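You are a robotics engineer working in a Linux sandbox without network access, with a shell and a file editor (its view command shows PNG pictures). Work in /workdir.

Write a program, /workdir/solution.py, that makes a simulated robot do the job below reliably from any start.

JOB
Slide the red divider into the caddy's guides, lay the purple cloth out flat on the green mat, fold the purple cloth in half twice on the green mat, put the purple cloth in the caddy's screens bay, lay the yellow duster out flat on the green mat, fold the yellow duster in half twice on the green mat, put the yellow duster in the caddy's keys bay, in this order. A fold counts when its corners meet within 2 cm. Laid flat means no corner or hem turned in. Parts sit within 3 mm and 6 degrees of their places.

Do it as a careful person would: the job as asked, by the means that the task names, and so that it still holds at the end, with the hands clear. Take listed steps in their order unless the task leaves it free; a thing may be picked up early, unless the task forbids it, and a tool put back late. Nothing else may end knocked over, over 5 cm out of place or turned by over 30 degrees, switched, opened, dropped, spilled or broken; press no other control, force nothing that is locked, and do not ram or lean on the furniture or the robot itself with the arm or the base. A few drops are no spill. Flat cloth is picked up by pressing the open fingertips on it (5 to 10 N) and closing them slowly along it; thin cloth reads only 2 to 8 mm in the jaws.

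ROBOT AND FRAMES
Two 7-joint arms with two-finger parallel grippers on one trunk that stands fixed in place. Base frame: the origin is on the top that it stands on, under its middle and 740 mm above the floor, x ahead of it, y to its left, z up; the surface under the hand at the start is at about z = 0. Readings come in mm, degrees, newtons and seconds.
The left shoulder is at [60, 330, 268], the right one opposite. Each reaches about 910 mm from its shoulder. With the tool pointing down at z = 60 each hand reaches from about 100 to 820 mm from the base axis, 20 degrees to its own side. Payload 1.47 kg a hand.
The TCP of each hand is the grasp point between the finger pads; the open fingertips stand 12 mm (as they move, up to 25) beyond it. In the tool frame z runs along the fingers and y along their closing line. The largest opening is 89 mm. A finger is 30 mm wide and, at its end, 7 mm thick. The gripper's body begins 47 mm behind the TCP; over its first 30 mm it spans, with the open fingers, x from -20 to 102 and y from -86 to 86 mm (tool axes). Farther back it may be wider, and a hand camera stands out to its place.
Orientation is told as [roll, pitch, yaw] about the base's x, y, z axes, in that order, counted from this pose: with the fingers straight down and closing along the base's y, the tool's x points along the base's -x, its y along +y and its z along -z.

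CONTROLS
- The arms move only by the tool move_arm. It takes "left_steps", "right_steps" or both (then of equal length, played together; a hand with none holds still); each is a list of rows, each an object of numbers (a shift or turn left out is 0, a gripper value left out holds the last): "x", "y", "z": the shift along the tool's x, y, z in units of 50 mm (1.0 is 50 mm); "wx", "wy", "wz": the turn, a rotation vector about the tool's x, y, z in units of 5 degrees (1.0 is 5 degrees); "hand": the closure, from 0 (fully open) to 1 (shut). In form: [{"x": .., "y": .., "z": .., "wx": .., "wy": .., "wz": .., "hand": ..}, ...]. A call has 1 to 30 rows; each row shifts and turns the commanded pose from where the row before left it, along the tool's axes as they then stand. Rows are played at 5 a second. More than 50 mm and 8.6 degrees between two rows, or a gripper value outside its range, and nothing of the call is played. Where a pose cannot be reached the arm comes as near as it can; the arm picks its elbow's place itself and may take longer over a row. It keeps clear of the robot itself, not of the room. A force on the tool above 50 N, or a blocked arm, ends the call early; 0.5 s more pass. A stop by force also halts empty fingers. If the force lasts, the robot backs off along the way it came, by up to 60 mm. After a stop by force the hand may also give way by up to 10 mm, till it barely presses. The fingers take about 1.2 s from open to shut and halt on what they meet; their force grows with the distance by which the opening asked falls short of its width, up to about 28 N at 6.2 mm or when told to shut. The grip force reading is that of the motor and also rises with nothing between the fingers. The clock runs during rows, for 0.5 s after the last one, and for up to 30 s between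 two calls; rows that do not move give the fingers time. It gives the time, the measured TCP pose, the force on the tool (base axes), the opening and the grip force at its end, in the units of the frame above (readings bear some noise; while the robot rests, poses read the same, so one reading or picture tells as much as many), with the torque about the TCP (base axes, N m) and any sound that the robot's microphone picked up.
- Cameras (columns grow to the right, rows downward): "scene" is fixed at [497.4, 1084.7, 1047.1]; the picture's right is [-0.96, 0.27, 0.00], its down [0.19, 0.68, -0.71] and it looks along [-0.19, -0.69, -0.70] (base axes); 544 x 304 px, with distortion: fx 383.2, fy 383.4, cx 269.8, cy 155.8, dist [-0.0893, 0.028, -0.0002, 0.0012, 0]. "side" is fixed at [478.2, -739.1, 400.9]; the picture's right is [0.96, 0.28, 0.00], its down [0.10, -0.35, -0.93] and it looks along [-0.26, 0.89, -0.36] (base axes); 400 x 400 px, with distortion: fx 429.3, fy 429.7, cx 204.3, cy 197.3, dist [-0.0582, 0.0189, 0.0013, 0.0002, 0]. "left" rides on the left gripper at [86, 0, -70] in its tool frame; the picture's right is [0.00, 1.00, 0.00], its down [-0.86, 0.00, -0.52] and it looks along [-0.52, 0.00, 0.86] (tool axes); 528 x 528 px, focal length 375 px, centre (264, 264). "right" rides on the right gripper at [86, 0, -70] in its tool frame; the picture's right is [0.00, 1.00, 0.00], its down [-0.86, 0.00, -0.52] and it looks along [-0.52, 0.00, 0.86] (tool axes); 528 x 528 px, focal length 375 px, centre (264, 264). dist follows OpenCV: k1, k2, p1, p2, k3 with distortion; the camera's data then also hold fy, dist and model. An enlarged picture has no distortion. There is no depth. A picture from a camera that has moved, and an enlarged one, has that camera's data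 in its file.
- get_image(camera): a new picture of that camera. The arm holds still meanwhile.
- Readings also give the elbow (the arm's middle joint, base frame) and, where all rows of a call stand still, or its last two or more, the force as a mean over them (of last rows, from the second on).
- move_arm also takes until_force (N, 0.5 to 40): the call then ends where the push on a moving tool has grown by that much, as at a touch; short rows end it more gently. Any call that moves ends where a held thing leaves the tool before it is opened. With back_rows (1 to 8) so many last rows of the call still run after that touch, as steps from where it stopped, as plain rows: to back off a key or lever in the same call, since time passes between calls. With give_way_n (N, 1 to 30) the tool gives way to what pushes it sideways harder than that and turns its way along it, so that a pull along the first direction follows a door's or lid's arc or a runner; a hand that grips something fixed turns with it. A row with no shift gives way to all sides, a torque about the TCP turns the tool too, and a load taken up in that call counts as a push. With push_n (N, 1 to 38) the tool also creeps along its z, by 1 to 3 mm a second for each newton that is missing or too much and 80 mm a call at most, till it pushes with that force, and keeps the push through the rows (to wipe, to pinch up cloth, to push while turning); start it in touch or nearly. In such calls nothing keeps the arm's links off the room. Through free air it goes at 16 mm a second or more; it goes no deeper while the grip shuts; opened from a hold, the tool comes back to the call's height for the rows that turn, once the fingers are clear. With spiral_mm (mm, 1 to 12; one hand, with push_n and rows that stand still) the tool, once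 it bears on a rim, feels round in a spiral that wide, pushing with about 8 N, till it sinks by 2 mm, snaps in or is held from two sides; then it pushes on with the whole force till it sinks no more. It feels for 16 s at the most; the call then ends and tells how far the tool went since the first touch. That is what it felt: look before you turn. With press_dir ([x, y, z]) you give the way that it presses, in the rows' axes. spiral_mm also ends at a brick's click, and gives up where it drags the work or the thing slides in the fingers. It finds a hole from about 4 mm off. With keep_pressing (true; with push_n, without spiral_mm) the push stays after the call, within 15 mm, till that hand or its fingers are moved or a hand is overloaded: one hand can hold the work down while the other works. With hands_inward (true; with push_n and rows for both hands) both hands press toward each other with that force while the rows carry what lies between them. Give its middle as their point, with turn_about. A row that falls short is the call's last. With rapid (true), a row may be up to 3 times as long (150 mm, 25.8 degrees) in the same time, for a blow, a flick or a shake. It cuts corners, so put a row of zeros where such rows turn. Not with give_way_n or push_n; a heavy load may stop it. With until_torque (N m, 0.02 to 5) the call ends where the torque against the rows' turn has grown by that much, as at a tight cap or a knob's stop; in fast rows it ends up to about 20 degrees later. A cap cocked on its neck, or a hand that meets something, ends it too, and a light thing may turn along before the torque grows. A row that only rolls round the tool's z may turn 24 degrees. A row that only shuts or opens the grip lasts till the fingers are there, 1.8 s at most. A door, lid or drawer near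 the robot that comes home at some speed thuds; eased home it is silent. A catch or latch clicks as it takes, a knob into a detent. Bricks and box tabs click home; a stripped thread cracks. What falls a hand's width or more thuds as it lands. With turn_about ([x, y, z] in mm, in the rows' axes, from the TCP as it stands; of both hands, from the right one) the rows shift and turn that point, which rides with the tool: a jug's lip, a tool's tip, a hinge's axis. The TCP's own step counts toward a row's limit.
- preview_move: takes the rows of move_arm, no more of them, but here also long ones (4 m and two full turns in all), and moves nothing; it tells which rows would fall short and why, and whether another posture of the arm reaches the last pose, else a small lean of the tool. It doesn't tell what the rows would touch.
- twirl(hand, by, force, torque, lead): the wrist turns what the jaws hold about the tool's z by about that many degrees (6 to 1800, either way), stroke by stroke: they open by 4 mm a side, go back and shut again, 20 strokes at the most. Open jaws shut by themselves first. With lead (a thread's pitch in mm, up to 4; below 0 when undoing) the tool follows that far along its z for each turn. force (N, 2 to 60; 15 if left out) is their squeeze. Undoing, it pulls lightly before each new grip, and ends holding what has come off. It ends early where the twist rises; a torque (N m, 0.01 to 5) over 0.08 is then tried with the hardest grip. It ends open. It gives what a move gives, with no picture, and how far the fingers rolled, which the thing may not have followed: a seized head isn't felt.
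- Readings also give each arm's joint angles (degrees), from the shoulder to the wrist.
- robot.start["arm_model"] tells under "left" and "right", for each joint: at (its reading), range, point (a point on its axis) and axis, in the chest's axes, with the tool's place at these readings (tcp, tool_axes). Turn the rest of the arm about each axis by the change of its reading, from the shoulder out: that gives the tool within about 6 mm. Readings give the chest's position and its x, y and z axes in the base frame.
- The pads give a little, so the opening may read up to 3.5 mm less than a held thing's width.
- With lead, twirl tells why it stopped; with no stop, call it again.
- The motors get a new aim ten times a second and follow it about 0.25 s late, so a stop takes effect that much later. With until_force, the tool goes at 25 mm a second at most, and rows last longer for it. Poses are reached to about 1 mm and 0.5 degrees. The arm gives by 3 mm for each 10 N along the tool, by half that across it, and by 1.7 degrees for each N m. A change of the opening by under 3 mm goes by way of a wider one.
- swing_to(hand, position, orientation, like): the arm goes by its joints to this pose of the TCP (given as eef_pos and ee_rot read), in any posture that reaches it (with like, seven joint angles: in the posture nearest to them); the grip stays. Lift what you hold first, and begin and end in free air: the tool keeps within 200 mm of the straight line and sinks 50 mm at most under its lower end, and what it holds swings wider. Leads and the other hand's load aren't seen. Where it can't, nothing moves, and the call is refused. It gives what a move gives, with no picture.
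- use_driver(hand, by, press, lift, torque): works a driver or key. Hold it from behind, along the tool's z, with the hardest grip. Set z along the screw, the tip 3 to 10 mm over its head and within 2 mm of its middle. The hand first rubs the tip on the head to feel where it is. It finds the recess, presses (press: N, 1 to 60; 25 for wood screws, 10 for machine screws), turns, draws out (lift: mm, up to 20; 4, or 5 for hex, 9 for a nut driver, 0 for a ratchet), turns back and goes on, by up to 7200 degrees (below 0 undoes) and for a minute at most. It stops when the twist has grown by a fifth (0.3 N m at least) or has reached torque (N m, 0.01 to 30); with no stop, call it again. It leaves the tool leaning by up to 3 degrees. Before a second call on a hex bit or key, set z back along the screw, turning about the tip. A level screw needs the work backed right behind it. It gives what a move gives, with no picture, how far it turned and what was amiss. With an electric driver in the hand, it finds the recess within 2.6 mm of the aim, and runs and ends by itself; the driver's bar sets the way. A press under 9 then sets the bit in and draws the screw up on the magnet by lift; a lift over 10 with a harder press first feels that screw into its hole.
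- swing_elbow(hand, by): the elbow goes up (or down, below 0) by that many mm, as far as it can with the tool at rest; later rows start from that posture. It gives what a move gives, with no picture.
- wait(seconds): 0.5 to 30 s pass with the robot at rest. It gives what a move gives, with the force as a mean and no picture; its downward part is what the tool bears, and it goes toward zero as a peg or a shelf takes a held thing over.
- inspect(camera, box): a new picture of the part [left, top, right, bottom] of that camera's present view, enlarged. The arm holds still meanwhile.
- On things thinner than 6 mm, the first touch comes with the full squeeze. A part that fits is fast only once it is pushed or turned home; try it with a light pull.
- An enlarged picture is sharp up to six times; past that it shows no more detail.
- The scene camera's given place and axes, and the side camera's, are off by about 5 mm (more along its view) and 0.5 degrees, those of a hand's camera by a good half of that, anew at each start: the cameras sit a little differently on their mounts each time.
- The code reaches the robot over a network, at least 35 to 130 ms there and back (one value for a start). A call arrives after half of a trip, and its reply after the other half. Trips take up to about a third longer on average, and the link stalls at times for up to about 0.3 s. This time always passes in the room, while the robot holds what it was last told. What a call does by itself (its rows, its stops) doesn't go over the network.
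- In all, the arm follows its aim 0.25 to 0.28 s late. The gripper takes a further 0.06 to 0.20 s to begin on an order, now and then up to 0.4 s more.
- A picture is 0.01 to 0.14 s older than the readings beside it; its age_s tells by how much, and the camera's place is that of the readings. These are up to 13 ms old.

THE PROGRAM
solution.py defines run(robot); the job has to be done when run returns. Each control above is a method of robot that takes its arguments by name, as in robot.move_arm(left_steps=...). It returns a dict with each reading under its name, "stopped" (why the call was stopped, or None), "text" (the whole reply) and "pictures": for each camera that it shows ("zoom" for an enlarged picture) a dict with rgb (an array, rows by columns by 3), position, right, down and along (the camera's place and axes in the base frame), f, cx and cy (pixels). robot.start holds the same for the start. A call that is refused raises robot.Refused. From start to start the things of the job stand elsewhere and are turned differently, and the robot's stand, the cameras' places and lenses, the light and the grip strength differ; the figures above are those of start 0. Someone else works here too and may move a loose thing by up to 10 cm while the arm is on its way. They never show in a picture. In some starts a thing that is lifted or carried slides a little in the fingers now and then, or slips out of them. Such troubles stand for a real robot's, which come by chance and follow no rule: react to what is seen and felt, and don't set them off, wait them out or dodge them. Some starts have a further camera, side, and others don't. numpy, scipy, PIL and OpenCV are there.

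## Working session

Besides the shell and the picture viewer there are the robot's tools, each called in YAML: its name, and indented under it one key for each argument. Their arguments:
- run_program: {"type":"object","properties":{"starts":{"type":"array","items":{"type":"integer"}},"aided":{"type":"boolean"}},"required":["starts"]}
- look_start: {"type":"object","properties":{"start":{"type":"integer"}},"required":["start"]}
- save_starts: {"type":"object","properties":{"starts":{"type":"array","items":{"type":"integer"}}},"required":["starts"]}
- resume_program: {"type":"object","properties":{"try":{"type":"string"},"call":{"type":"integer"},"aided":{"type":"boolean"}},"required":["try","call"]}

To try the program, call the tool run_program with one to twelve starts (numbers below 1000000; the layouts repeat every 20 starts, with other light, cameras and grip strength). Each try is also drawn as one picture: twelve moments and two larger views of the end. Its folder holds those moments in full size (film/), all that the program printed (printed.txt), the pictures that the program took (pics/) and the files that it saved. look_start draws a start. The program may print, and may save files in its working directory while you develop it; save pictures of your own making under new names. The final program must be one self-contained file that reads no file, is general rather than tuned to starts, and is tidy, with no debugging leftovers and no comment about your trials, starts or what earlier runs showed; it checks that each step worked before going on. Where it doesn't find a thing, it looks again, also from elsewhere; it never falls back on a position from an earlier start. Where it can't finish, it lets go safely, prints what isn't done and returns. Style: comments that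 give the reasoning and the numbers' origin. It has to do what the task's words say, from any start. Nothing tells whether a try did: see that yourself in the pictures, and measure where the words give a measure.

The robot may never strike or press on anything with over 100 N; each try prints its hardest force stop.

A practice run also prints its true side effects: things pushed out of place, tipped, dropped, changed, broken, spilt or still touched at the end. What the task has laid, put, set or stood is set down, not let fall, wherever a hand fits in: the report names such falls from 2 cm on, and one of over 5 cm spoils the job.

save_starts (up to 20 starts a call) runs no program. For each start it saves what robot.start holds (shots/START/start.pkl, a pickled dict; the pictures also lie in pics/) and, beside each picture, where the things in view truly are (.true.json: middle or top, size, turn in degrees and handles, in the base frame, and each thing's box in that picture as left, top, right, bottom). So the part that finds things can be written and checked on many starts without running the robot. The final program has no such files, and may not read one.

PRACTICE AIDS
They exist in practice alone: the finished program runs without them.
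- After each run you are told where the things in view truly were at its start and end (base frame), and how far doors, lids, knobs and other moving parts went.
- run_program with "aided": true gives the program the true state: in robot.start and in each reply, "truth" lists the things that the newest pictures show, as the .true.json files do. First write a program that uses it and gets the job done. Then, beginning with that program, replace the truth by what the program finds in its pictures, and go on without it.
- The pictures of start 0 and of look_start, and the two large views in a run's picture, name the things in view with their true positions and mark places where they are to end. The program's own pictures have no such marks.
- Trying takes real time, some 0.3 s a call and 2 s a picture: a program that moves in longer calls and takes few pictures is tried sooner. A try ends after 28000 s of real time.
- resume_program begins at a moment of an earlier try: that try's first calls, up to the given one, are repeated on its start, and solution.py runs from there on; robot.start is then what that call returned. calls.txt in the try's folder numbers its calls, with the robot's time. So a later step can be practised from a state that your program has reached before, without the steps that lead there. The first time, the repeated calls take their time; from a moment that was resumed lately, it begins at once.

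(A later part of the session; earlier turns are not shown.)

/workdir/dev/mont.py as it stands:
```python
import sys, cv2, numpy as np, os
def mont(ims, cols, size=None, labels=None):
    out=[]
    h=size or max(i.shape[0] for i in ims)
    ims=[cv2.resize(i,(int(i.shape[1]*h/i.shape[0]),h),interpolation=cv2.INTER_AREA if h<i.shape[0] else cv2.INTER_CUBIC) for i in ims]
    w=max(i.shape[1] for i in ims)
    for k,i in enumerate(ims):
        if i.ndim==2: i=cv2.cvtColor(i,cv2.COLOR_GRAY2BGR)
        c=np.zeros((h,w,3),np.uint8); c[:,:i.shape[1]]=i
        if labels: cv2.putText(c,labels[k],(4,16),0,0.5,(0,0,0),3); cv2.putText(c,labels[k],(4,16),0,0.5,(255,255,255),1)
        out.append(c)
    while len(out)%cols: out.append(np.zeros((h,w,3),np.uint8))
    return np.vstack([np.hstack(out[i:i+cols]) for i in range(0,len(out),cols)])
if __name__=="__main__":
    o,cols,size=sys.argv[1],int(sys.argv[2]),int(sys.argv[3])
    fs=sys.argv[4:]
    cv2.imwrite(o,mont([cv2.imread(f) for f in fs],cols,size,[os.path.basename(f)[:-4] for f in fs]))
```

```bash
cd /workdir && cat src/p6*.py
```

```text
# ------------------------------------------------------------------- a cloth

OPT = dict(lean=35.0, bite=16.0, heap=24.0, bite2=30.0, bite4=26.0, rank=0, tilt=1.5, force=16, iron_tilt=1.5, iron_n=5, flap=0.7, flap2=0.9, share=0.65)  # DEV


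def fingertips(xy, z, yaw, lean=UPRIGHT, gap=None, rows=1):
    """The waypoint that puts the fingertips, not the TCP, at a place."""
    return Way(at(xy, z) - tool_axes(yaw, lean)[:, 2] * FINGERTIP, yaw, lean, gap, None, rows)


def jaws_along(direction, near):
    """The yaw, near another, at which the fingers close along a direction."""
    return nearest(heading(direction) + 90, near, 180)


class Cloth:
    """Spreads, folds and stows one cloth."""

    # Laying hanging cloth down: (distance before the end, height) as shares of its
    # length.  The hands run ahead of the slack, so the cloth is always drawn straight.
    LAYING = ((1.12, 1.04), (0.92, 0.84), (0.68, 0.65), (0.4, 0.39), (0.16, 0.13), (0.0, 0.0))

    def __init__(self, bench, colour, name):
        self.bench, self.arms, self.eyes = bench, bench.arms, bench.eyes
        self.colour, self.name = colour, name
        self.ahead, self.left = bench.mat.axes
        self.home = bench.mat.middle + 18 * self.ahead
        self.bite = {}

    # Seeing

    def shape_in(self, picture, layers=1):
        z = MAT_TOP + 1 + CLOTH_LAYER * layers
        blobs = picture.blobs(self.colour, z, 4000)
        return Shape(picture, blobs[0], z) if blobs else None

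    def find(self, spot, layers=1):
        """The cloth's shape from straight above, wherever it lies."""
        def from_above(spot):
            hand = self.bench.hand_for(spot)
            self.eyes.go_to(hand, at(spot, 430), nearest(self.bench.mat.angle, easy_yaw(hand, spot), 90))
            return self.shape_in(self.eyes.snap(hand, at(spot, 0), 440), layers)

        def sightings():
            yield spot
            for picture in self.bench.scan(spot):
                shape = self.shape_in(picture)
                if shape:
                    yield shape.middle

        for place in sightings():
            for _ in range(3):
                shape = from_above(place)
                if shape is None:
                    break
                if shape.whole and length(shape.middle - place) < 80:
                    tlog(self.colour)  # DEV
                    log("SHAPE k%03d cover" % CALLS[0], shape.cover, "corners", shape.corners.round().astype(int).tolist(), "sides", shape.sides(), "missing", shape.missing(), "crooked", shape.crooked())  # DEV
                    return shape
                place = shape.middle
        raise Unfinished(f"the {self.name} is not to be seen")

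    # Working with the fingertips

    def approach(self, hand, spot, yaw, lean, gap):
        """The way to a spot on the table, ending just over it."""
        height = max(self.arms.place(hand)[2] - FINGERTIP, 75)
        return [Way(z=height + FINGERTIP), fingertips(spot, min(height, 110), yaw, lean, gap),
                fingertips(spot, 18, yaw, lean, gap, 3)]

    def stroke(self, strokes, forces):
        """Press the fingertips on the cloth and take their gap through some stages, each with its
        force.  strokes maps a hand to (pin, outward, yaw, tilt, gaps): the inner finger stays at
        pin and holds the cloth, the outer one moves.  tilt lowers the outer finger by that angle."""
        arms = self.arms
        if not arms.go({hand: self.approach(hand, pin + out * gaps[0] / 2, yaw, out * tilt, gaps[0])
                        for hand, (pin, out, yaw, tilt, gaps) in strokes.items()}, rest=1):
            return
        arms.go({hand: fingertips(pin + out * gaps[0] / 2, 7, yaw, out * tilt, rows=3)
                 for hand, (pin, out, yaw, tilt, gaps) in strokes.items()})
        for stage, force in enumerate(forces):
            paths = {}
            for hand, (_, out, _, _, gaps) in strokes.items():
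                first, last = gaps[stage:stage + 2]
                # Steps of under 3 mm would make the fingers open first.
                paths[hand] = [Way(rows=1 if stage else 6)] + [
                    Way(arms.place(hand)[:2] + out * (gap - first) / 2, gap=gap)
                    for gap in np.linspace(first, last, int(abs(last - first) / 4) + 1)[1:]]
            arms.go(paths, push_n=force)

    def holds(self, *hands, least=0.7):
        """One layer reads 1.2 mm or more, empty jaws 0.5 mm or less, the caddy's wall over 12."""
        return all(least < self.arms.gap(hand) < 12 for hand in hands)

    def take(self, grips, bite, least=0.7):
        """Pinch up tips; grips maps a hand to (tip, yaw).  The outer finger rides on the mat
        and pushes the edge, with all its layers, into a loop between the pads.  The cloth
        keeps the creases of that, so the bite is no deeper than it need be."""
        arms = self.arms
        for depth in (bite, bite + 7, bite + 14):
            self.stroke({hand: (tip.place + tip.inward * depth, -tip.inward, yaw, OPT["tilt"], (depth + 8, depth / 2, 0))
                         for hand, (tip, yaw) in grips.items()}, (OPT["force"], 6))
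            arms.go({hand: Way(arms.place(hand) + at(5 * tip.inward, 12), gap=0) for hand, (tip, _) in grips.items()}, step=7, rest=1)
            self.bite.update(dict.fromkeys(grips, depth))
            log("TAKE", depth, {h: arms.gap(h) for h in grips})  # DEV
            grips = {hand: grip for hand, grip in grips.items() if not self.holds(hand, least=least)}
            if not grips:
                return True
            self.let_go(*grips)
        return False

    def let_go(self, *hands):
        """Open a little and draw the fingers off along their own length."""
        arms = self.arms
        paths = {}
        for hand in hands:
            back = arms.place(hand) - 45 * tool_axes(arms.yaw(hand), arms.aim[hand][4:])[:, 2]
            paths[hand] = [Way(gap=arms.gap(hand) + 12), Way(back, rows=3), Way(z=max(back[2], 110))]
        arms.go(paths)

    def iron(self, shape, i):
        """Stroke a corner that stands up or has curled over outward, till it lies flat."""
        corner, inward = shape.corners[i], shape.corner_tip(i).inward
        hand = self.bench.hand_for(corner)
        # A corner that is turned right over has its tip twice as far in as its crease.
        reach = np.clip(2 * shape.missing()[i] + 16, 40, 64)
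        yaw = jaws_along(inward, easy_yaw(hand, corner))
        log("IRON", i, corner, reach)  # DEV
        self.stroke({hand: (corner + inward * reach, -inward, yaw, -OPT["iron_tilt"], (4, reach))}, [OPT["iron_n"]])
        self.arms.go({hand: Way(z=100)})

    def shift(self, shape, by):
        """Slide the spread cloth.  It is drawn by its leading part, since pushing would crumple it."""
        spot = shape.middle + 0.2 * CLOTH_SIDE * unit(by)
        hand = self.bench.hand_for(spot)
        log("SHIFT", by)  # DEV
        self.arms.go({hand: self.approach(hand, spot, jaws_along(perp(by), easy_yaw(hand, spot)), UPRIGHT, 50)})
        # The fingertips grip it no better than the mat does, so it follows about half way.
        self.arms.go({hand: [Way(rows=8), Way(spot + unit(by) * min(1.8 * length(by) + 10, 90))]}, step=6, push_n=4)
        self.arms.go({hand: Way(z=100)})
        return self.find(shape.middle + by)

    def within_reach(self, shape):
        """Slide the spread cloth ahead if the left hand cannot get at one of its corners."""
        lack = NEAREST_REACH + 4 - np.linalg.norm(shape.corners - SHOULDER["left"], axis=1).min()
        return self.shift(shape, (lack + 6) * self.ahead) if lack > 0 else shape

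    # Spreading

    def drag_out(self, shape, skip):
        """Lift the cloth by one tip till it hangs free, and lay it across the mat.
        What trails last is then one of its own corners."""
        arms = self.arms
        hand = self.bench.hand_for(shape.middle)
        tips = sorted(shape.tips(), key=lambda t: -t.turn - 0.3 * length(t.place - shape.middle))
        tips = [t for t in tips if self.bench.free(t.place) and self.bench.reaches(hand, t.place)]
        tip = tips[skip % len(tips)] if tips else self.bench.free_spot(shape)
        yaw = jaws_along(tip.inward, easy_yaw(hand, tip.place))
        log("DRAG", tip, yaw)  # DEV
        done = self.take({hand: (tip, yaw)}, OPT["heap"])
        if done:
            way = -SIDE[hand] * self.left
            end = self.home + 125 * way
            easy = easy_yaw(hand, self.home)
            yaw = np.clip(yaw + nearest(heading(-way) - heading(tip.inward), 0), easy - 120, easy + 120)
            arms.go({hand: [Way(z=100), Way(at(shape.middle, 330)), Way(at(end - 320 * way, 420), yaw, UPRIGHT)]}, step=40)
            done = self.holds(hand)
        if done:
            arms.go({hand: [fingertips(end - 300 * e * way, MAT_TOP + 8 + 300 * z, yaw) for e, z in self.LAYING]}, step=35)
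            done = self.holds(hand)
        self.let_go(hand)
        return done

    def plan_pair(self, a, b, body):
        """Grips of both hands on two tips, with the yaws at which the pads lie along the
        line between them when it runs across the mat; None if they are out of reach."""
        plans = []
        for tips in ({"left": a, "right": b}, {"left": b, "right": a}):
            line = unit(tips["left"].place - tips["right"].place)
            swing = nearest(heading(line) - heading(self.left), 0)
            if not -100 < swing < 120:
                continue
            to_body = perp(line) * np.sign((body - a.place) @ perp(line))
            for flips in itertools.product((0, 180), repeat=2):
                cost, grips, hanging = abs(swing - 10), {}, {}
                for (hand, tip), flip in zip(tips.items(), flips):
                    yaw = nearest(heading(tip.inward) + 90 + flip, easy_yaw(hand, tip.place))
                    grips[hand] = tip, yaw
                    hanging[hand] = yaw + nearest(heading(to_body) - heading(tip.inward), 0) - swing
                    end = self.home + CLOTH_SIDE / 2 * (self.ahead + SIDE[hand] * self.left)
                    # Best with the cameras turned away from each other and the wrists off their stops.
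                    cost += 40 * SIDE[hand] * toward(yaw) @ line
                    for angle, place in ((yaw, tip.place), (hanging[hand] + 45 * SIDE[hand], end)):
                        cost += 6 * max(0, abs(angle - easy_yaw(hand, place)) - 155)
                plans.append((cost, grips, hanging))
        for cost, grips, hanging in sorted(plans, key=lambda plan: plan[0])[:5]:
            if self.arms.can({hand: self.approach(hand, tip.place + 4 * tip.inward, yaw, UPRIGHT, 24)
                              for hand, (tip, yaw) in grips.items()}):
                log("PLAN", cost, {h: (g[0].place, round(g[1])) for h, g in grips.items()}, hanging)  # DEV
                return grips, hanging
        return None

    def stretch_and_lay(self, grips, hanging):
        """Lift the cloth by two tips, pull it taut and lay it on the mat, away from the robot.
        Returns how far apart the hands came: a side's length or a diagonal's."""
        arms = self.arms
        if not self.take(grips, OPT["bite"]):
            self.let_go(*HANDS)
            return 0.0
        places = [arms.place(hand)[:2] for hand in HANDS]
        middle, slack = np.mean(places, 0), length(places[0] - places[1]) - 15
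        swing = nearest(heading(places[0] - places[1]) - heading(self.left), 0)
        over = self.bench.mat.middle
        arms.go({hand: [Way(at(middle + (over - middle) * f + SIDE[hand] * slack / 2 * toward(heading(self.left) + swing * (1 - f)),
                               100 + 220 * min(1, 1.5 * f)), yaw + (hanging[hand] - yaw) * f, UPRIGHT)
                        for f in np.linspace(0, 1, 5)] for hand, (_, yaw) in grips.items()}, step=40, rest=1)
        if self.holds(*HANDS):
            arms.go({hand: Way(over + SIDE[hand] * 175 * self.left) for hand in HANDS}, step=3, until_force=2)
        span = length(arms.place("left") - arms.place("right")) - 5
        log("SPAN", span, arms.gap("left"), arms.gap("right"))  # DEV
        by_side = span < CLOTH_SIDE + 12
        drop = CLOTH_SIDE - 10 if by_side else 0.73 * CLOTH_SIDE
        end = self.home + (CLOTH_SIDE / 2 - 9) * self.ahead if by_side else over + 125 * self.ahead + 12 * self.left
        span = min(span, 305)  # keeps the ends of a diagonal on the mat
        paths = {}
        for hand in HANDS:
            out = unit(self.ahead + SIDE[hand] * self.left)
            paths[hand] = [fingertips(end - drop * e * self.ahead + SIDE[hand] * span / 2 * self.left, MAT_TOP + 9 + drop * z,
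                                      hanging[hand] + 45 * SIDE[hand] * f,
                                      out * OPT["lean"] * f * by_side + 12 * (1 - f) * self.ahead)
                           for e, z in self.LAYING for f in [max(0, 1 - e / 0.92)]]
        self.lower(paths)
        both = self.holds(*HANDS)
        self.let_go(*HANDS)
        return span * both

    def lower(self, paths, step=30):
        """Follow paths that end on the table.  If the cloth leaves one hand, which stops
        the move, the other still sets it down."""
        if not self.arms.go(paths, step=step):
            self.arms.go({hand: path[-1] for hand, path in paths.items()}, step=5, until_force=8)

    def flat(self, shape, tolerance):
        return (shape.sides().min() > CLOTH_SIDE - tolerance and shape.missing().max() < tolerance
                and shape.crooked().max() < 0.8 * tolerance)

    def spread(self, spot):
        last, drags = "heap", OPT["rank"]
        for attempt in range(14):
            shape = self.find(spot)
            spot = self.home
            tolerance = 9 + 0.6 * max(0, attempt - 6)
            if shape.cover > 0.85 and self.bench.mat.outside(shape.outline).max() > -4:
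                shape = self.shift(shape, self.home - shape.middle)
            if self.flat(shape, tolerance):
                log("FLAT")  # DEV
                return shape
            missing = shape.missing()
            if last != "ironed" and shape.cover > 0.9 and tolerance < missing.max() < 32:
                for i in np.flatnonzero(missing > 6):
                    self.iron(shape, i)
                last = "ironed"
                continue
            if shape.cover > 0.7:
                shape = self.within_reach(shape)
            tips = shape.tips()
            pairs = sorted(itertools.combinations(tips, 2), key=lambda p: -length(p[0].place - p[1].place))
            if shape.cover > 0.8:
                missing = shape.missing()
                sides = [shape.side_toward(way) for way in (-self.ahead, -self.left, self.ahead)]
                sides.sort(key=lambda i: max(14, missing[i], missing[(i + 1) % 4]))
                pairs = [(shape.corner_tip(i), shape.corner_tip(i + 1)) for i in sides]
            elif last in ("diagonal", "side"):
                def outermost(direction):
                    return max(tips, key=lambda t: t.place @ direction)
                apex = outermost(-self.ahead)
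                first = [(outermost(self.left - self.ahead), outermost(-self.left - self.ahead))] if last == "side" else []
                pairs = first + [(apex, outermost(self.left)), (apex, outermost(-self.left))] + pairs
            pairs = [(a, b) for a, b in pairs if length(a.place - b.place) > 150 and last != "heap"
                     and self.bench.free(a.place) and self.bench.free(b.place)]
            plan = next(filter(None, (self.plan_pair(a, b, shape.middle) for a, b in pairs[:4])), None)
            if plan:
                span = self.stretch_and_lay(*plan)
                last = "diagonal" if span > CLOTH_SIDE + 12 else "side" if span else "drawn out"
            else:
                last = "drawn out" if self.drag_out(shape, drags) else "heap"
                drags += 1
                spot = shape.middle if last == "heap" else self.home + 30 * self.left
        raise Unfinished(f"the {self.name} does not lie flat")

    # Folding

    def corner_seen(self, hand, goal):
        """Where a lying corner is now, seen from the hand that comes to it."""
        picture = self.eyes.snap(hand)
        tlog(self.colour)  # DEV
        blobs = picture.blobs(self.colour, MAT_TOP + 2, 200)
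        points = picture.on_level(np.vstack(blobs), MAT_TOP + 2) if blobs else np.zeros((0, 2))
        points = points[np.linalg.norm(points - goal.place, axis=1) < 45]
        log("GOAL", hand, goal.place, points[np.argmin(points @ goal.inward)] if len(points) else None)  # DEV
        return goal._replace(place=points[np.argmin(points @ goal.inward)]) if len(points) else goal

    def arc(self, start, end, yaws, leans, shares):
        """Waypoints of a fold.  The arc stays inside the half circle round the crease, so that
        the half that is carried hangs slack and does not pull at the half that lies."""
        return [fingertips(start + (end - start) * f, MAT_TOP + np.interp(f, (0, 0.25, 0.5, 0.75, 1), (8, 62, 92, 62, 11)),
                           np.interp(f, (0, 1), yaws), leans[f > 0.5] * abs(2 * f - 1)) for f in shares]

    def first_fold(self, shape):
        """Both hands carry the near corners over to the far ones."""
        arms = self.arms
        near = shape.side_toward(-self.ahead)
        back = -self.ahead * max(0, (shape.middle - self.bench.mat.middle) @ self.ahead - 12)
        grips, goals, yaws = {}, {}, {}
        for hand, start, goal in (("left", near, near - 1), ("right", near + 1, near + 2)):
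            tip, goal = shape.corner_tip(start), shape.corner_tip(goal)
            # With the cameras on the outer sides, the carried half does not hide the far corners.
            easy = easy_yaw(hand, goal.place)
            middle = nearest(heading(-SIDE[hand] * self.left), easy)
            yaws[hand] = jaws_along(tip.inward, middle), np.clip(jaws_along(goal.inward, middle), easy - 160, easy + 160)
            grips[hand], goals[hand] = (tip, yaws[hand][0]), goal._replace(place=goal.place + back)
        if not self.take(grips, OPT["bite"]):
            self.let_go(*HANDS)
            return
        starts = {hand: arms.place(hand)[:2] + back for hand in HANDS}

        def arcs(*shares):
            # Leaning ahead keeps the wrists off the arms' feet; leaning outward lays the corners flat.
            return {hand: self.arc(starts[hand], goal.place + goal.inward * OPT["flap"] * self.bite[hand], yaws[hand],
                                   (10 * self.ahead, -goal.inward * OPT["lean"]), shares) for hand, goal in goals.items()}

        arms.go(arcs(0), step=10)  # back to the middle of the mat
        arms.go(arcs(0.25, 0.5, 0.75), step=22, rest=1)
        goals = {hand: self.corner_seen(hand, goal) for hand, goal in goals.items()}
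        self.lower(arcs(1), 15)
        self.let_go(*HANDS)

    def second_fold(self, shape):
        """The left hand carries the strip's right end over to its left end.  Two hands have no
        room there; it holds nearer to the loose corners, since the creased side is the stiffer."""
        arms, hand = self.arms, "left"
        self.bench.park("right")
        side = shape.side_toward(-self.left)
        tip, goal = shape.side_tip(side, OPT["share"]), shape.side_tip(side + 2, 1 - OPT["share"])
        yaw = jaws_along(tip.inward, easy_yaw(hand, shape.middle))
        if self.take({hand: (tip, yaw)}, OPT["bite2"], 2.5):
            course = (arms.place(hand)[:2], goal.place + goal.inward * OPT["flap2"] * self.bite[hand],
                      (yaw, jaws_along(goal.inward, yaw)), (np.zeros(2), -goal.inward * OPT["lean"]))
            arms.go({hand: self.arc(*course, (0.25,))}, step=22, rest=1)
            self.eyes.snap(hand); tlog(self.colour)  # DEV
            self.lower({hand: self.arc(*course, (0.5, 0.75, 1))}, 18)
            self.eyes.snap(hand); tlog(self.colour)  # DEV
        self.let_go(hand)

    # Stowing

    def stow(self, shape, bay):
        """Take the packet by its thick fold, where no layer can fall open, and draw it into
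        the bay over the rim, which makes all its layers trail the same way."""
        arms, hand = self.arms, "right"
        self.bench.park("left")
        tip = shape.side_tip(shape.side_toward(-self.left))
        caddy = self.bench.caddy
        # From the outer end of the caddy the camera has the divider in view.
        yaw = nearest(jaws_along(tip.inward, heading(-bay * caddy.axes[0])), easy_yaw(hand, shape.middle))
        if self.take({hand: (tip, yaw)}, OPT["bite4"], 2.5):
            middle = caddy.middle + bay * CADDY_SIZE[0] / 4 * caddy.axes[0]
            way = toward(nearest(caddy.angle + 90, heading(-tip.inward), 180))
            start = arms.place(hand)[:2]
            arms.go({hand: [fingertips(start + tip.inward * s, z, yaw) for s, z in ((10, 50), (45, 95), (80, 170))]}, step=20)
            self.eyes.snap(hand); tlog(self.colour)  # DEV
            yaw = jaws_along(way, yaw)
            arms.go({hand: fingertips(middle - way * 115, 170, yaw)}, step=30, rest=2)
            self.eyes.snap(hand); tlog(self.colour)  # DEV
            for part in (((-112, 130), (-60, 95)), ((-20, 60), (20, 42)), ((46, 14),)):
                arms.go({hand: [fingertips(middle + way * s, z, yaw) for s, z in part]}, step=12)
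                self.eyes.snap(hand); tlog(self.colour)  # DEV
        self.let_go(hand)
```

```bash
cd /workdir && cat dev/wrap.py dev/d3.py dev/d4.py dev/mkres.sh dev/build.sh dev/res.py; cat dev/stages.py dev/kp.py; cat dev/corners.py
```

```text
# ---- DEV wrapper
import time, pickle, builtins
np.set_printoptions(precision=1, suppress=True, linewidth=220)
_log = open("log.txt", "w"); _T0 = time.time(); _n = [0]; LAST = {}; CALLS = [0]
FIRST_PICS = {}
def log(*a):
    builtins.print(*[("%.1f" % x if isinstance(x, float) and abs(x) > 2 else "%.2f" % x if isinstance(x, float) else x) for x in a], file=_log); _log.flush()
def print(*a): log("PRINT", *a)
def log_move(A, steps, goals, options):
    r = A.reply
    log("  mv#%d" % CALLS[0], len(next(iter(steps.values()))), "t=%.1f T=%d" % (r["t"], time.time() - _T0), *["%s %s e%s F%s o%s" % (h[0], A.measured(h), A.measured(h)[:3] - goals[h][:3], np.array(r.get(h + "_mean force", r[h + "_contact_force"])), r[h + "_opening"]) for h in goals], options or "", ("STOP " + r["stopped"][:150]) if r["stopped"] else "", *[(k, v) for k, v in r.items() if "short" in k or "sound" in k or "heard" in k])
def keep(hand, raw, eyes):
    pickle.dump(dict(hand=hand, raw=raw, mount=eyes.mount[hand], white=eyes.white[hand], truth=LAST.get("truth"), frame=eyes.arms.frame(hand)), open("k%03d.pkl" % CALLS[0], "wb"))
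def truth(name):
    return LAST.get("all", {}).get(name)
def tlog(name):
    t = next((x for x in LAST.get("truth") or [] if x["name"].startswith(name)), None)
    if t and "own_corners" in t: log("   TRUTH k%03d" % CALLS[0], np.array(t["own_corners"]).astype(int).tolist(), "open", t["lies_open"], "top", t["top_z"])
    elif t: log("   TRUTH k%03d" % CALLS[0], t["centre"], t["yaw"], t.get("tilt"))
    return t
class Proxy:
    def __init__(self, robot):
        self._r = robot; self.start = dict(robot.start); self.Refused = robot.Refused; self._note(robot.start)
        self.start["pictures"] = dict(self.start["pictures"])
        self.resumed = robot.start.get("t", 1) > 0
        if "t" not in self.start: self.start = dict(robot.wait(seconds=0.5), pictures={})
        for h in HANDS:
            if h not in self.start["pictures"]: self.start["pictures"][h] = self.get_image(camera=h)["pictures"][h]
            FIRST_PICS[h] = self.start["pictures"][h]
    def _note(self, r):
        if r.get("truth") and r.get("pictures"):
            LAST["truth"] = r["truth"]; LAST.setdefault("all", {}).update({x["name"]: x for x in r["truth"]})
    def __getattr__(self, name):
        def call(**kw):
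            r = getattr(self._r, name)(**kw); CALLS[0] += 1; self._note(r); return r
        return call
LAYOUT = [[342.8, 519.5],[428.2, 476.9],[342.8, 509.7],[392.3, 506.8],[375.0, 519.6],[385.7, 511.6],[422.2, 481.9],[372.7, 483.8],[454.0, 471.3],[418.1, 439.2],[309.3, 476.6],[396.0, 482.5],[354.7, 452.3],[372.1, 516.8],[299.9, 387.1],[368.6, 491.9],[364.2, 527.2],[388.9, 509.4],[394.5, 505.0],[387.1, 510.8]]
def layout(robot):
    return int(np.argmin(np.linalg.norm(np.array(LAYOUT) - robot.start["left_eef_pos"][:2], axis=1)))
def run(robot):
    import traceback
    try: dev_run(Proxy(robot))
    except Exception: log("EXC", traceback.format_exc())
    log("END real", time.time() - _T0)
STARTS = [0,1,2,3,4,5,6,7,8,9,16,18]
def dev_run(robot):
    k = STARTS.index(layout(robot))
    B = Bench(robot); B.find_mat()
    Divider(B).fit(); log("DIVIDER DONE")
    colour, bay = (("purple", -1), ("yellow", 1))[k % 2]
    OPT.update(rank=k // 4, hem=(0, 30)[k // 2 % 2], thick_slide=(0, 0.5, -0.5)[k // 4], fold_slide=(0.5, 0, 0.5)[k // 4]); log(colour, OPT)
    C = Cloth(B, colour, colour)
    s = C.spread()
    C.first_fold(s); log("FOLD1")
    s = C.find(C.home + [60, 0], 2)
    C.second_fold(s); log("FOLD2")
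    s = C.find(C.home + [60, 60], 4)
    C.stow(s, bay); log("STOWED")
    C.find(B.caddy.middle + [90 * bay, 0], 4)
def dev_run(robot):
    B = resumed(robot, 0, 0)
    C = Cloth(B, "yellow", "yellow")
    s = C.find(C.home + [50, 0], 2)
    C.second_fold(s); log("FOLD2")
    s = C.find(C.home + [50, 60], 4)
    if s.sides().max() > 145: return
    i = s.side_toward(C.left)
    C.iron(s, i); C.iron(s, (i + 1) % 4)
    s = C.find(C.home + [50, 60], 4)
    C.stow(s, 1); log("STOWED")
    C.find(B.caddy.middle + [90, 0], 4)
#!/bin/bash
# mkres.sh RUN body.py  -> solution.py with that run's calibration
cd /workdir
python3 - $1 > dev/dr.py <<'P'
import sys,re
t=open('/workdir/runs/'+sys.argv[1]+'/log.txt').read()
print("MOUNT =",{h:eval(l)[:6] for h,l in re.findall(r"CALIB (\w+) (\[.*?\])",t)})
P
cat dev/res.py dev/$2.py >> dev/dr.py; dev/build.sh dr
#!/bin/bash
cd /workdir; cat src/p*.py dev/wrap.py dev/$1.py > solution.py; python3 -c "import ast;ast.parse(open('solution.py').read())"; date
def resumed(robot, run, k):
    d = {}
    import glob
    B = Bench(robot); B.mat = Rect(np.array([320., 190]), 0., np.array([336., 336]))
    B.caddy = Rect(np.array([330., -165]), 0., CADDY_SIZE); B.stand = Rect(np.array([270., -27]), 0., np.array([120., 44]))
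    for h in HANDS: B.eyes.mount[h] = np.array(MOUNT[h])
    return B
exec(open('/workdir/dev/off.py').read())
import re
def ortho(p, c=(345,185), half=200, s=0.5, z=3):
    n=int(2*half*s); u=(np.arange(n)+.5)/s-half
    Y,X=np.meshgrid(c[1]-u,c[0]-u)
    uv=p.pixels(np.dstack([X,Y,np.full_like(X,z)])).astype(np.float32)-.5
    im=cv2.remap(np.ascontiguousarray(p.raw["rgb"][:,:,::-1]),uv[...,0],uv[...,1],cv2.INTER_LINEAR)
    im=cv2.convertScaleAbs(im,alpha=min(1.8,235/np.percentile(im,99)))
    for t in p.truth.values():
        for i,k in enumerate(t.get("own_corners",[])):
            u,v=int((c[1]-k[1]+half)*s),int((c[0]-k[0]+half)*s)
            cv2.circle(im,(u,v),2,(0,0,255),-1); cv2.putText(im,"%d"%i+(":%d"%k[2] if s>0.7 else ""),(u+3,v),0,0.35,(255,255,255),1)
    return im
if __name__=="__main__":
    s=float(sys.argv[1]); cols=int(sys.argv[2]); ims=[];L=[]
    for d in sys.argv[3:]:
        d,_,sl=d.partition(':')
        txt=open(d+'/log.txt').read()
        ks=re.findall(r"SHAPE (k\d+)",txt) or re.findall(r"TRUTH (k\d+).*\nSHAPE",txt)
        if sl: ks=eval("ks[%s]"%sl)
        for k in ks:
            p=load(d+'/'+k+'.pkl'); c=p.place[:2] if abs(p.place[1]-185)>150 else (345,185)
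            ims.append(ortho(p,c,s=s)); L.append(d.split('start')[1]+' '+k)
        while len(ims)%cols and not os.environ.get('PACK'): ims.append(ims[0]*0); L.append('')
    cv2.imwrite('/workdir/tmp/m.png',mont(ims,cols,None,L))
exec(open('/workdir/dev/off.py').read())
# kp.py cols size run k1 k2 ... (or all)
d=sys.argv[3]; ks=sys.argv[4:] or [f[-8:-4] for f in sorted(glob.glob(d+'/k*.pkl'))]
ims=[]
for k in ks:
    im=np.ascontiguousarray(pickle.load(open(f'{d}/{k}.pkl','rb'))['raw']['rgb'][:,:,::-1]); im=cv2.resize(im,(int(sys.argv[2]),)*2,interpolation=cv2.INTER_AREA)
    ims.append(cv2.convertScaleAbs(im,alpha=min(1.8,235/np.percentile(im,99))))
cv2.imwrite('/workdir/tmp/m.png',mont(ims,int(sys.argv[1]),None,ks))
import sys; sys.path.insert(0,'/workdir/dev')
from view import *
ims=[];L=[]
for f in sys.argv[2:]:
    r=pickle.load(open(f,'rb'))[-1]
    t=min([t for t in r['truth'] if 'own_corners' in t],key=lambda t:abs(t['centre'][1]-190))
    for i,k in enumerate(t['own_corners']):
        ims.append(marks(cv2.convertScaleAbs(ortho(pic(r),k,45,2.6),alpha=1.3),r,k,45,2.6)); L.append(f.split('_start')[1][:-8])
cv2.imwrite('/workdir/tmp/m.png',mont(ims,int(sys.argv[1]),None,L))
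```

```bash
cd /workdir && ls runs/024_start18 runs/024_start18/* | head -80; grep -v "mv#" runs/024_start18/log.txt | cut -c1-400; cat runs/024_start18/printed.txt | head -30; nproc; free -g
```

```text
runs/024_start18/calls.txt
runs/024_start18/film.png
runs/024_start18/k004.pkl
runs/024_start18/k023.pkl
runs/024_start18/k025.pkl
runs/024_start18/k028.pkl
runs/024_start18/k038.pkl
runs/024_start18/k052.pkl
runs/024_start18/k054.pkl
runs/024_start18/k056.pkl
runs/024_start18/k058.pkl
runs/024_start18/k060.pkl
runs/024_start18/k063.pkl
runs/024_start18/log.txt
runs/024_start18/printed.txt
runs/024_start18/solution.py

runs/024_start18:
calls.txt
film
film.png
k004.pkl
k023.pkl
k025.pkl
k028.pkl
k038.pkl
k052.pkl
k054.pkl
k056.pkl
k058.pkl
k060.pkl
k063.pkl
log.txt
pics
printed.txt
solution.py

runs/024_start18/film:
00_374s.png
01_374s.png
02_394s.png
03_394s.png
04_416s.png
05_416s.png
06_440s.png
07_440s.png
08_463s.png
09_463s.png
10_483s.png
11_483s.png

runs/024_start18/pics:
231_zoom.json
231_zoom.png
232_left.json
232_left.png
233_right.json
233_right.png
235_zoom.json
235_zoom.png
255_left.json
255_left.png
257_left.json
257_left.png
261_zoom.json
261_zoom.png
272_zoom.json
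272_zoom.png
287_right.json
287_right.png
289_right.json
289_right.png
291_right.json
291_right.png
293_right.json
293_right.png
295_right.json
295_right.png
298_zoom.json
298_zoom.png
   TRUTH k004 [[457, 320, 11], [458, 318, 10], [462, 66, 3], [464, 68, 10]] open 0.50 top 16.0
SHAPE k004 cover 0.51 corners [[331, 317], [338, 61], [464, 67], [458, 322]] sides [256.  126.4 254.6 126.8] missing [1.8 2.5 0.9 0.3] crooked [0.9 2.1 1.5 1.8]
TAKE 30.0 {'left': 1.9}
TAKE 37.0 {'left': 2.3}
TAKE 44.0 {'left': 2.9}
   TRUTH k023 [[469, 313, 8], [456, 316, 13], [454, 146, 65], [437, 143, 75]] open 0.36 top 97.0
   TRUTH k025 [[469, 316, 7], [457, 317, 12], [450, 273, 21], [433, 280, 31]] open 0.26 top 54.0
FOLD2
   TRUTH k028 [[470, 315, 8], [457, 317, 11], [454, 295, 21], [438, 313, 23]] open 0.26 top 36.0
SHAPE k028 cover 0.26 corners [[470, 320], [343, 317], [340, 189], [467, 192]] sides [127.  128.6 127.4 128.4] missing [4.7 1.3 4.6 4.3] crooked [1.1 0.8 0.8 3.9]
IRON 0 [469.8 320. ] 40.0
IRON 1 [342.8 317.2] 40.0
   TRUTH k038 [[467, 316, 11], [456, 317, 12], [454, 296, 21], [434, 315, 9]] open 0.25 top 21.0
SHAPE k038 cover 0.26 corners [[331, 196], [460, 192], [468, 318], [342, 323]] sides [129.1 126.  127.  127.6] missing [4.4 1.7 2.1 2.5] crooked [0.5 2.4 2.2 2.4]
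TAKE 26.0 {'right': 2.4}
TAKE 33.0 {'right': 2.7}
   TRUTH k052 [[449, 289, 14], [449, 290, 24], [463, 298, 48], [420, 290, 25]] open 0.08 top 155.0
   TRUTH k054 [[469, -52, 51], [469, -51, 62], [483, -41, 86], [440, -51, 62]] open 0.08 top 192.0
   TRUTH k056 [[471, -49, 1], [470, -59, 5], [483, -56, 26], [440, -62, 4]] open 0.14 top 119.0
   TRUTH k058 [[476, -91, 18], [475, -95, 16], [484, -123, 19], [443, -100, 15]] open 0.20 top 66.0
   TRUTH k060 [[478, -105, 18], [476, -109, 16], [486, -137, 19], [445, -114, 15]] open 0.22 top 40.0
STOWED
   TRUTH k063 [[478, -105, 18], [476, -109, 15], [486, -136, 19], [445, -114, 15]] open 0.26 top 25.0
SHAPE k063 cover 0.26 corners [[353, -113], [363, -234], [487, -239], [489, -102]] sides [120.5 124.4 136.4 136.8] missing [ 1.5  3.5  3.9 10.8] crooked [1.  2.8 8.8 0.6]
END real 196.0
2
               total        used        free      shared  buff/cache   available
Mem:               3           0           3           0           0           3
Swap:              0           0           0
```

```bash
cd /workdir && cat dev/off.py; for s in 4 18 0; do echo == $s; sed -n '/CADDY/,/DIVIDER DONE\|EXC/p' runs/013_start$s/log.txt | cut -c1-210 | head -60; done
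```

```text
import glob, pickle, sys, os, numpy as np, cv2
np.set_printoptions(precision=1, suppress=True, linewidth=220)
sys.path.insert(0,'/workdir/dev')
from mont import mont
log=print
for f in sorted(glob.glob('/workdir/src/p*.py')): exec(compile(open(f).read(),f,'exec'))
def load(f):
    d=pickle.load(open(f,'rb')); p=Picture(d['raw'],d['mount'],d['white']); p.truth={t['name']:t for t in d['truth'] or []}; p.frame=d['frame']; p.hand=d['hand']; return p
== 4
CADDY Rect(middle=array([ 330.8, -164.3]), angle=0.10386938529298106, size=array([360., 180.]))
  mv#26 10 t=54.3 T=46 r [ 194.1 -106.7  336.9 -120.5   -9.5  -16.3] e[1.5 0.  1.1] F[-0.4  0.1 -0.2] o88.9  
  mv#28 10 t=57.0 T=49 r [ 172.3 -104.9  176.  -176.6  -19.1   -1. ] e[-0.7 -1.7  0.2] F[ 0.4  0.  -0.3] o88.9  
  mv#30 6 t=58.8 T=52 r [ 165.2   34.1  174.9 -176.6  -19.1   -1. ] e[ 0.1 -2.5 -0.9] F[-0.2  0.4  0.1] o88.9  
  divider fit [np.float64(0.63)] [227.4 -30.5   5.2] [1.  0.  3.2]
   TRUTH k031 [227.0, -31.0, 34.0] 3.0 0
  mv#32 5 t=60.6 T=55 r [ 227.9  -30.8  124.1 -176.4   -0.1    0.1] e[0.5 0.6 1.9] F[ 0.6 -0.4 -0.1] o39.9  
  mv#34 6 t=63.6 T=58 r [ 228.5  -30.9   62.  -176.4   -0.2    0.2] e[ 1.1  0.5 -0.2] F[-0.8 -0.5  0.3] o39.9 {'until_force': 6} 
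  mv#35 2 t=65.4 T=61 r [ 227.4  -30.3   62.4 -176.4   -0.2    0.2] e[-0.   1.1  0.2] F[-0.   0.1  0.2] o12.2  
  mv#36 6 t=67.2 T=62 r [ 226.9  -31.3  124.7 -176.4   -0.2    0.2] e[-0.5  0.1  0.7] F[-0.5  0.2 -0.9] o11.5  
  mv#37 13 t=70.4 T=65 r [ 331.1 -164.3  124.9  -89.7    0.    -0.1] e[0.3 0.  0.9] F[ 0.  -0.2 -0.3] o11.5  
  labels 33.5 Rect(middle=array([ 420.9, -165.8]), angle=90.0, size=array([80., 21.])) Rect(middle=array([ 241.4, -165.3]), angle=90.0, size=array([95., 14.]))
  labels 2.8 Rect(middle=array([ 241.4, -165.3]), angle=90.0, size=array([95., 14.])) Rect(middle=array([ 420.9, -165.8]), angle=90.0, size=array([80., 21.]))
   TRUTH k038 [331.0, -165.0, 96.0] 90.0 0
  mv#39 2 t=71.4 T=67 r [ 331.  -164.4  124.7  -89.8    0.1   -0.1] e[ 0.2 -0.1  0.7] F[-0.4  0.3 -0.5] o11.5  
  mv#40 17 t=75.6 T=70 r [ 331.3 -164.8   61.3  -89.8    0.1   -0.1] e[ 0.5 -0.5  4.3] F[-1.8 -0.9  0.5] o11.5 {'until_force': 4} STOP stopped in row 17 (right hand): the force on the tool changed by as much as
  mv#41 3 t=76.9 T=72 r [ 331.4 -164.7   61.3  -89.8    0.1   -0.1] e[0.1 0.1 4.3] F[ 0.2 -1.2  0.7] o11.5 {'until_force': 6} STOP stopped in row 3 (right hand): the force on the tool changed by as much as was 
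  mv#42 3 t=78.7 T=73 r [ 330.8 -162.8  150.2  -89.9   -0.1   -0.2] e[-0.6  1.9  0.2] F[1.  0.3 0.7] o39.5  
  mv#43 10 t=81.2 T=74 r [ 279.2 -195.8  336.4 -148.4  -16.3   -9.6] e[-2.2 -0.7  0.6] F[-0.9 -0.2  0. ] o88.9  
  mv#45 10 t=83.9 T=77 r [ 403.  -220.2  178.2  -89.3    0.   -19. ] e[-0.1  2.3  2.4] F[ 0.6  0.2 -0.5] o88.9  
  mv#47 6 t=85.7 T=78 r [ 259.6 -221.7  178.4  -89.4   -0.1  -19. ] e[-3.5  2.2  2.6] F[-1.  -0.2 -0.3] o88.9  
  divider fit [np.float64(0.56)] [ 332.3 -164.9    4.7] [ 0.2 -0.3 90.2]
   TRUTH k048 [331.0, -165.0, 33.0] 90.0 0
DIVIDER DONE
== 18
CADDY Rect(middle=array([ 330.2, -163.9]), angle=0.2017800044396978, size=array([360., 180.]))
  mv#26 10 t=56.2 T=44 r [ 234.6  -86.2  336.2 -125.5  -11.   -15.5] e[ 0.2 -0.9  0.4] F[-0.2  0.1  0.1] o88.8  
  mv#28 10 t=59.0 T=46 r [ 201.2  -97.6  177.1 -179.6  -19.1   -0. ] e[ 0.9 -1.3  1.3] F[-0.1 -0.  -0.5] o88.8  
  mv#30 6 t=61.0 T=48 r [ 200.5   44.   175.7 -179.5  -19.1   -0.1] e[ 0.4  0.3 -0.1] F[0.2 0.6 0. ] o88.8  
  divider fit [np.float64(0.68)] [259.2 -26.8   6.2] [-0.7 -0.   0.7]
   TRUTH k031 [259.0, -27.0, 34.0] 0.00 0
  mv#32 5 t=63.0 T=50 r [ 259.4  -27.1  124.1 -179.2    0.2    0. ] e[ 0.2 -0.9  0.9] F[ 0.6 -0.  -0.3] o39.6  
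  mv#34 6 t=66.2 T=52 r [ 259.6  -27.2   64.1 -179.2    0.2    0.1] e[ 0.4 -1.   0.9] F[ 0.1  0.7 -0.5] o39.6 {'until_force': 6} 
  mv#35 2 t=68.0 T=53 r [ 259.5  -27.2   64.2 -179.2    0.1    0. ] e[ 0.3 -1.   1. ] F[-0.1  0.2 -0.1] o12.0  
  mv#36 6 t=69.9 T=55 r [ 259.2  -26.7  125.  -179.2    0.1    0. ] e[ 0.  -0.5  1. ] F[-0.1 -0.4  0.1] o12.0  
  mv#37 14 t=73.3 T=57 r [ 330.  -164.7  124.6  -89.8    0.1    0.1] e[-0.2 -0.8  0.6] F[ 0.3 -0.1 -0.2] o12.0  
  labels 32.3 Rect(middle=array([ 420.3, -164.5]), angle=90.0, size=array([81., 21.])) Rect(middle=array([ 239.8, -164.5]), angle=90.0, size=array([95., 14.]))
  labels 2.9 Rect(middle=array([ 239.8, -164.5]), angle=90.0, size=array([95., 14.])) Rect(middle=array([ 420.3, -164.5]), angle=90.0, size=array([81., 21.]))
   TRUTH k038 [330.0, -165.0, 94.0] 90.0 0
  mv#39 2 t=74.5 T=59 r [ 330.1 -164.5  124.7  -89.8    0.1    0.1] e[-0.1 -0.6  0.7] F[-0.2 -0.1 -0.5] o12.0  
  mv#40 17 t=78.7 T=62 r [ 330.9 -164.1   63.3  -89.9    0.1    0.1] e[ 0.7 -0.2  6.3] F[-1.3 -1.   1.4] o12.0 {'until_force': 4} STOP stopped in row 17 (right hand): the force on the tool changed by as much as
  mv#41 4 t=80.0 T=63 r [ 330.9 -164.1   63.3  -89.9    0.1    0.1] e[0.  0.  6.3] F[-0.6 -1.1  0.9] o12.0 {'until_force': 6} STOP stopped in row 3 (right hand): the force on the tool changed by as much as was 
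  mv#42 3 t=81.6 T=64 r [ 329.6 -164.9  149.7  -89.9   -0.2   -0. ] e[-1.3 -0.8 -0.3] F[ 0.6 -0.4  0.2] o39.3  
  mv#43 10 t=84.3 T=65 r [ 279.4 -195.6  334.  -148.5  -16.3  -10. ] e[-1.6 -0.9 -1.8] F[-0.1 -0.1  0.2] o88.7  
  mv#45 10 t=87.1 T=68 r [ 400.9 -222.8  175.1  -89.3    0.1  -19.3] e[-0.5 -0.9 -0.7] F[ 0.3 -0.3 -0.1] o88.7  
  mv#47 6 t=89.1 T=69 r [ 261.1 -223.2  175.5  -89.3    0.   -19.3] e[-0.3 -0.4 -0.3] F[-0.6  0.1 -0. ] o88.7  
  divider fit [np.float64(0.81)] [ 330.6 -163.7    6.7] [ 0.4  0.  90.4]
   TRUTH k048 [331.0, -165.0, 33.0] 90.0 0
DIVIDER DONE
== 0
CADDY Rect(middle=array([ 329. , -165.2]), angle=0.04397219360255633, size=array([360., 180.]))
  mv#26 9 t=53.9 T=46 r [ 293.4  -74.4  335.9 -132.2  -12.6  -14.2] e[ 1.2 -0.1  0.1] F[0.3 0.  0.3] o88.9  
  mv#28 9 t=56.4 T=48 r [ 244.1   42.9  175.8 -180.2  -18.9   -0. ] e[ 0.6  0.5 -0. ] F[0.2 0.3 0.1] o88.9  
  mv#30 6 t=58.2 T=49 r [ 242.5 -100.1  176.6 -180.2  -18.9   -0. ] e[-0.5 -2.5  0.8] F[ 0.  -0.8  0.3] o88.9  
  divider fit [np.float64(0.55)] [302.5 -26.4   4.3] [ -1.8   0.1 179.3]
   TRUTH k031 [303.0, -27.0, 34.0] -1.00 0
  mv#32 5 t=60.0 T=51 r [ 302.8  -26.2  123.2 -180.7    0.1   -0.2] e[0.4 2.  1.9] F[ 0.5  0.3 -0.5] o39.9  
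  mv#34 6 t=63.1 T=53 r [ 301.   -28.6   60.8 -180.7    0.2   -0.2] e[-1.4 -0.4 -0.5] F[-0.3  0.5  0.5] o39.9 {'until_force': 6} 
  mv#35 2 t=64.9 T=55 r [ 301.   -28.5   60.7 -180.7    0.1   -0.2] e[-1.4 -0.3 -0.6] F[-0.2  0.2  0.2] o11.5  
  mv#36 6 t=66.7 T=56 r [ 302.6  -27.9  126.2 -180.7    0.1   -0.2] e[0.2 0.3 2.2] F[-0.9  0.2 -1. ] o11.5  
  mv#37 14 t=70.0 T=59 r [ 329.3 -164.9  124.   -89.9    0.1    0.1] e[0.3 0.3 0. ] F[-0.2 -0.1 -0.6] o11.5  
  labels 32.3 Rect(middle=array([ 419.3, -165.7]), angle=90.0, size=array([81., 21.])) Rect(middle=array([ 239.8, -165.7]), angle=90.0, size=array([95., 14.]))
  labels 2.9 Rect(middle=array([ 239.8, -165.7]), angle=90.0, size=array([95., 14.])) Rect(middle=array([ 419.3, -165.7]), angle=90.0, size=array([81., 21.]))
   TRUTH k038 [329.0, -162.0, 97.0] 90.0 0
  mv#39 2 t=71.1 T=60 r [ 329.4 -164.8  124.1  -89.9    0.1    0.1] e[0.4 0.4 0.1] F[ 0.  -0.2 -0.3] o11.5  
  mv#40 17 t=73.2 T=62 r [ 328.5 -165.2  100.4  -89.9    0.1    0.1] e[-0.5  0.  43.4] F[-0.3 -0.3 -0.5] o11.5 {'until_force': 4} STOP stopped in row 8 (right hand): the force on the tool changed by as much as 
  mv#41 1 t=74.0 T=63 r [ 328.7 -165.2  106.1  -89.9    0.1    0.1] e[0.2 0.  0.7] F[-0.5  0.2 -0.8] o11.5  
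  mv#42 2 t=75.0 T=64 r [ 327.9 -166.   106.2  -89.9    0.1    0.1] e[-1.1  0.3  0.8] F[-0.5  0.6  0.3] o11.5  
  mv#43 13 t=76.2 T=64 r [ 329.  -166.1  100.4  -89.9    0.1    0.2] e[ 0.   0.2 43.4] F[ 0.5 -0.7 -0.7] o11.5 {'until_force': 4} STOP stopped in row 3 (right hand): the force on the tool changed by as much as 
  mv#44 1 t=77.0 T=65 r [ 329.8 -166.6  106.5  -89.9   -0.     0.1] e[ 0.8 -0.5  1.1] F[-0.1  0.   0.3] o11.5  
  mv#45 2 t=78.0 T=66 r [ 329.5 -164.3  107.2  -89.9   -0.1   -0.3] e[ 0.5 -0.2  1.8] F[-0.4 -1.5 -1. ] o11.5  
  mv#46 13 t=79.4 T=67 r [ 329.4 -164.4   99.   -89.9   -0.1   -0.4] e[ 0.4 -0.3 42. ] F[-0.4  0.1 -0.6] o11.5 {'until_force': 4} STOP stopped in row 4 (right hand): the force on the tool changed by as much as 
  mv#47 1 t=80.2 T=68 r [ 329.1 -164.5  104.4  -89.9   -0.1   -0.3] e[-0.3 -0.1  0.4] F[ 0.   0.8 -0.7] o11.5  
  mv#48 2 t=81.1 T=68 r [ 327.5 -165.8  103.3  -89.9    0.1    0.1] e[-0.4 -0.6 -0.7] F[-0.2  0.1 -0.3] o11.5  
  mv#49 12 t=82.3 T=69 r [ 328.  -165.2   99.6  -89.9   -0.     0.1] e[ 0.1  0.  42.6] F[0.2 0.2 0.9] o11.5 {'until_force': 4} STOP stopped in row 3 (right hand): the force on the tool changed by as much as was
  mv#50 1 t=83.0 T=70 r [ 327.9 -165.6  105.1  -89.9   -0.     0.1] e[-0.1 -0.4  0.5] F[-0.7  0.5 -1.1] o11.5  
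  mv#51 2 t=84.0 T=71 r [ 330.2 -165.7  104.7  -89.9   -0.     0.1] e[ 0.1 -0.5  0.1] F[ 0.7 -0.1  0.2] o11.5  
  mv#52 12 t=85.3 T=72 r [ 330.4 -164.8   99.6  -89.9    0.1    0.2] e[ 0.3  0.4 42.6] F[ 0.5  0.2 -0.1] o11.5 {'until_force': 4} STOP stopped in row 3 (right hand): the force on the tool changed by as much as 
  mv#53 1 t=86.2 T=73 r [ 329.2 -164.4  103.4  -89.9    0.1    0.1] e[-1.2  0.4 -1.2] F[-0.2  0.7 -0.2] o11.5  
  mv#54 2 t=87.1 T=73 r [ 327.  -166.6  104.1  -90.2   -0.1   -0.1] e[-0.9 -0.3 -0.5] F[-0.2  0.2 -0.5] o11.5  
  mv#55 12 t=88.2 T=74 r [ 326.1 -165.9  102.2  -90.2   -0.1   -0.1] e[-1.8  0.4 45.2] F[-0.5  0.4  0.1] o11.5 {'until_force': 4} STOP stopped in row 2 (right hand): the force on the tool changed by as much as 
  mv#56 1 t=89.0 T=75 r [ 327.4 -165.7  107.1  -90.2   -0.1   -0.1] e[ 1.3  0.2 -0.1] F[-0.2  0.2 -0.3] o11.5  
  mv#57 2 t=90.0 T=76 r [ 331.2 -166.4  107.7  -90.2   -0.1   -0.1] e[ 1.1 -0.1  0.5] F[-0.2  0.7  0.1] o11.5  
  mv#58 13 t=91.4 T=77 r [ 331.1 -166.7   99.1  -90.1   -0.1   -0.2] e[ 1.  -0.4 42.1] F[ 0.2 -0.1 -0.1] o11.5 {'until_force': 4} STOP stopped in row 4 (right hand): the force on the tool changed by as much as 
  mv#59 1 t=92.2 T=78 r [ 331.1 -165.8  104.5  -90.2   -0.1   -0.1] e[0.  0.9 0.4] F[-0.1 -0.2  0. ] o11.5  
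  mv#60 2 t=93.1 T=78 r [ 327.3 -163.1  104.   -89.7    0.1    0.3] e[-0.6  1.  -0.1] F[-0.6  0.  -1.1] o11.5  
  mv#61 12 t=94.4 T=79 r [ 327.7 -164.1   99.8  -89.7    0.1    0.2] e[-0.2  0.  42.8] F[-0.2  0.4  0. ] o11.5 {'until_force': 4} STOP stopped in row 3 (right hand): the force on the tool changed by as much as 
  mv#62 1 t=95.2 T=80 r [ 327.2 -164.7  104.6  -89.7   -0.     0.3] e[-0.5 -0.6 -0.2] F[ 0.1 -0.1  0.3] o11.5  
  mv#63 2 t=96.1 T=81 r [ 330.2 -164.4  103.4  -90.2   -0.1   -0.2] e[ 0.1 -0.3 -1.4] F[-0.8  0.  -0.8] o11.5  
  mv#64 12 t=97.4 T=82 r [ 329.8 -163.7   99.2  -90.2   -0.1   -0.2] e[-0.3  0.4 42.2] F[0.2 1.2 0.4] o11.5 {'until_force': 4} STOP stopped in row 3 (right hand): the force on the tool changed by as much as was
  mv#65 1 t=98.2 T=82 r [ 329.3 -164.1  104.5  -90.3   -0.1   -0.1] e[-0.5 -0.4  0.3] F[ 0.3 -0.4  0.5] o11.5  
  mv#66 2 t=99.2 T=83 r [ 328.5 -168.4  103.9  -89.8   -0.     0.2] e[-0.5 -1.  -0.3] F[ 0.7 -0.1  0.3] o11.5  
  mv#67 12 t=102.4 T=86 r [ 330.4 -167.9   59.8  -89.8   -0.     0.3] e[ 1.4 -0.5  2.8] F[-0.7  0.   0.5] o11.5 {'until_force': 4} STOP stopped in row 12 (right hand): the force on the tool changed by as much a
  mv#68 2 t=103.7 T=87 r [ 329.7 -167.7   59.6  -89.9   -0.1    0.6] e[-0.7  0.2  2.6] F[-0.5  0.7  0.8] o11.5 {'until_force': 6} STOP stopped in row 2 (right hand): the force on the tool changed by as much as 
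  mv#69 4 t=105.7 T=89 r [ 328.6 -169.8  149.3  -89.9   -0.3   -0. ] e[-1.1 -2.1 -0.7] F[0.4 0.5 0.6] o39.7  
  mv#70 10 t=108.3 T=90 r [ 280.9 -200.   334.  -148.6  -16.4  -10.3] e[ 1.3 -2.1 -1.8] F[-0.3  0.1 -0.2] o89.0  
  mv#72 10 t=110.9 T=92 r [ 397.4 -224.   172.5  -89.2    0.5  -19.3] e[-1.6 -0.6 -3.3] F[ 0.4 -0.2 -0.1] o89.0  
  mv#74 6 t=112.8 T=94 r [ 255.9 -226.6  172.8  -89.4    0.3  -19.4] e[-3.2 -1.9 -3. ] F[-0.9  0.5  0.1] o89.0  
  divider fit [np.float64(0.58)] [ 329.1 -165.1    5. ] [-0.5 -0.4 90.3]
   TRUTH k075 [330.0, -165.0, 33.0] 90.0 0
DIVIDER DONE
```

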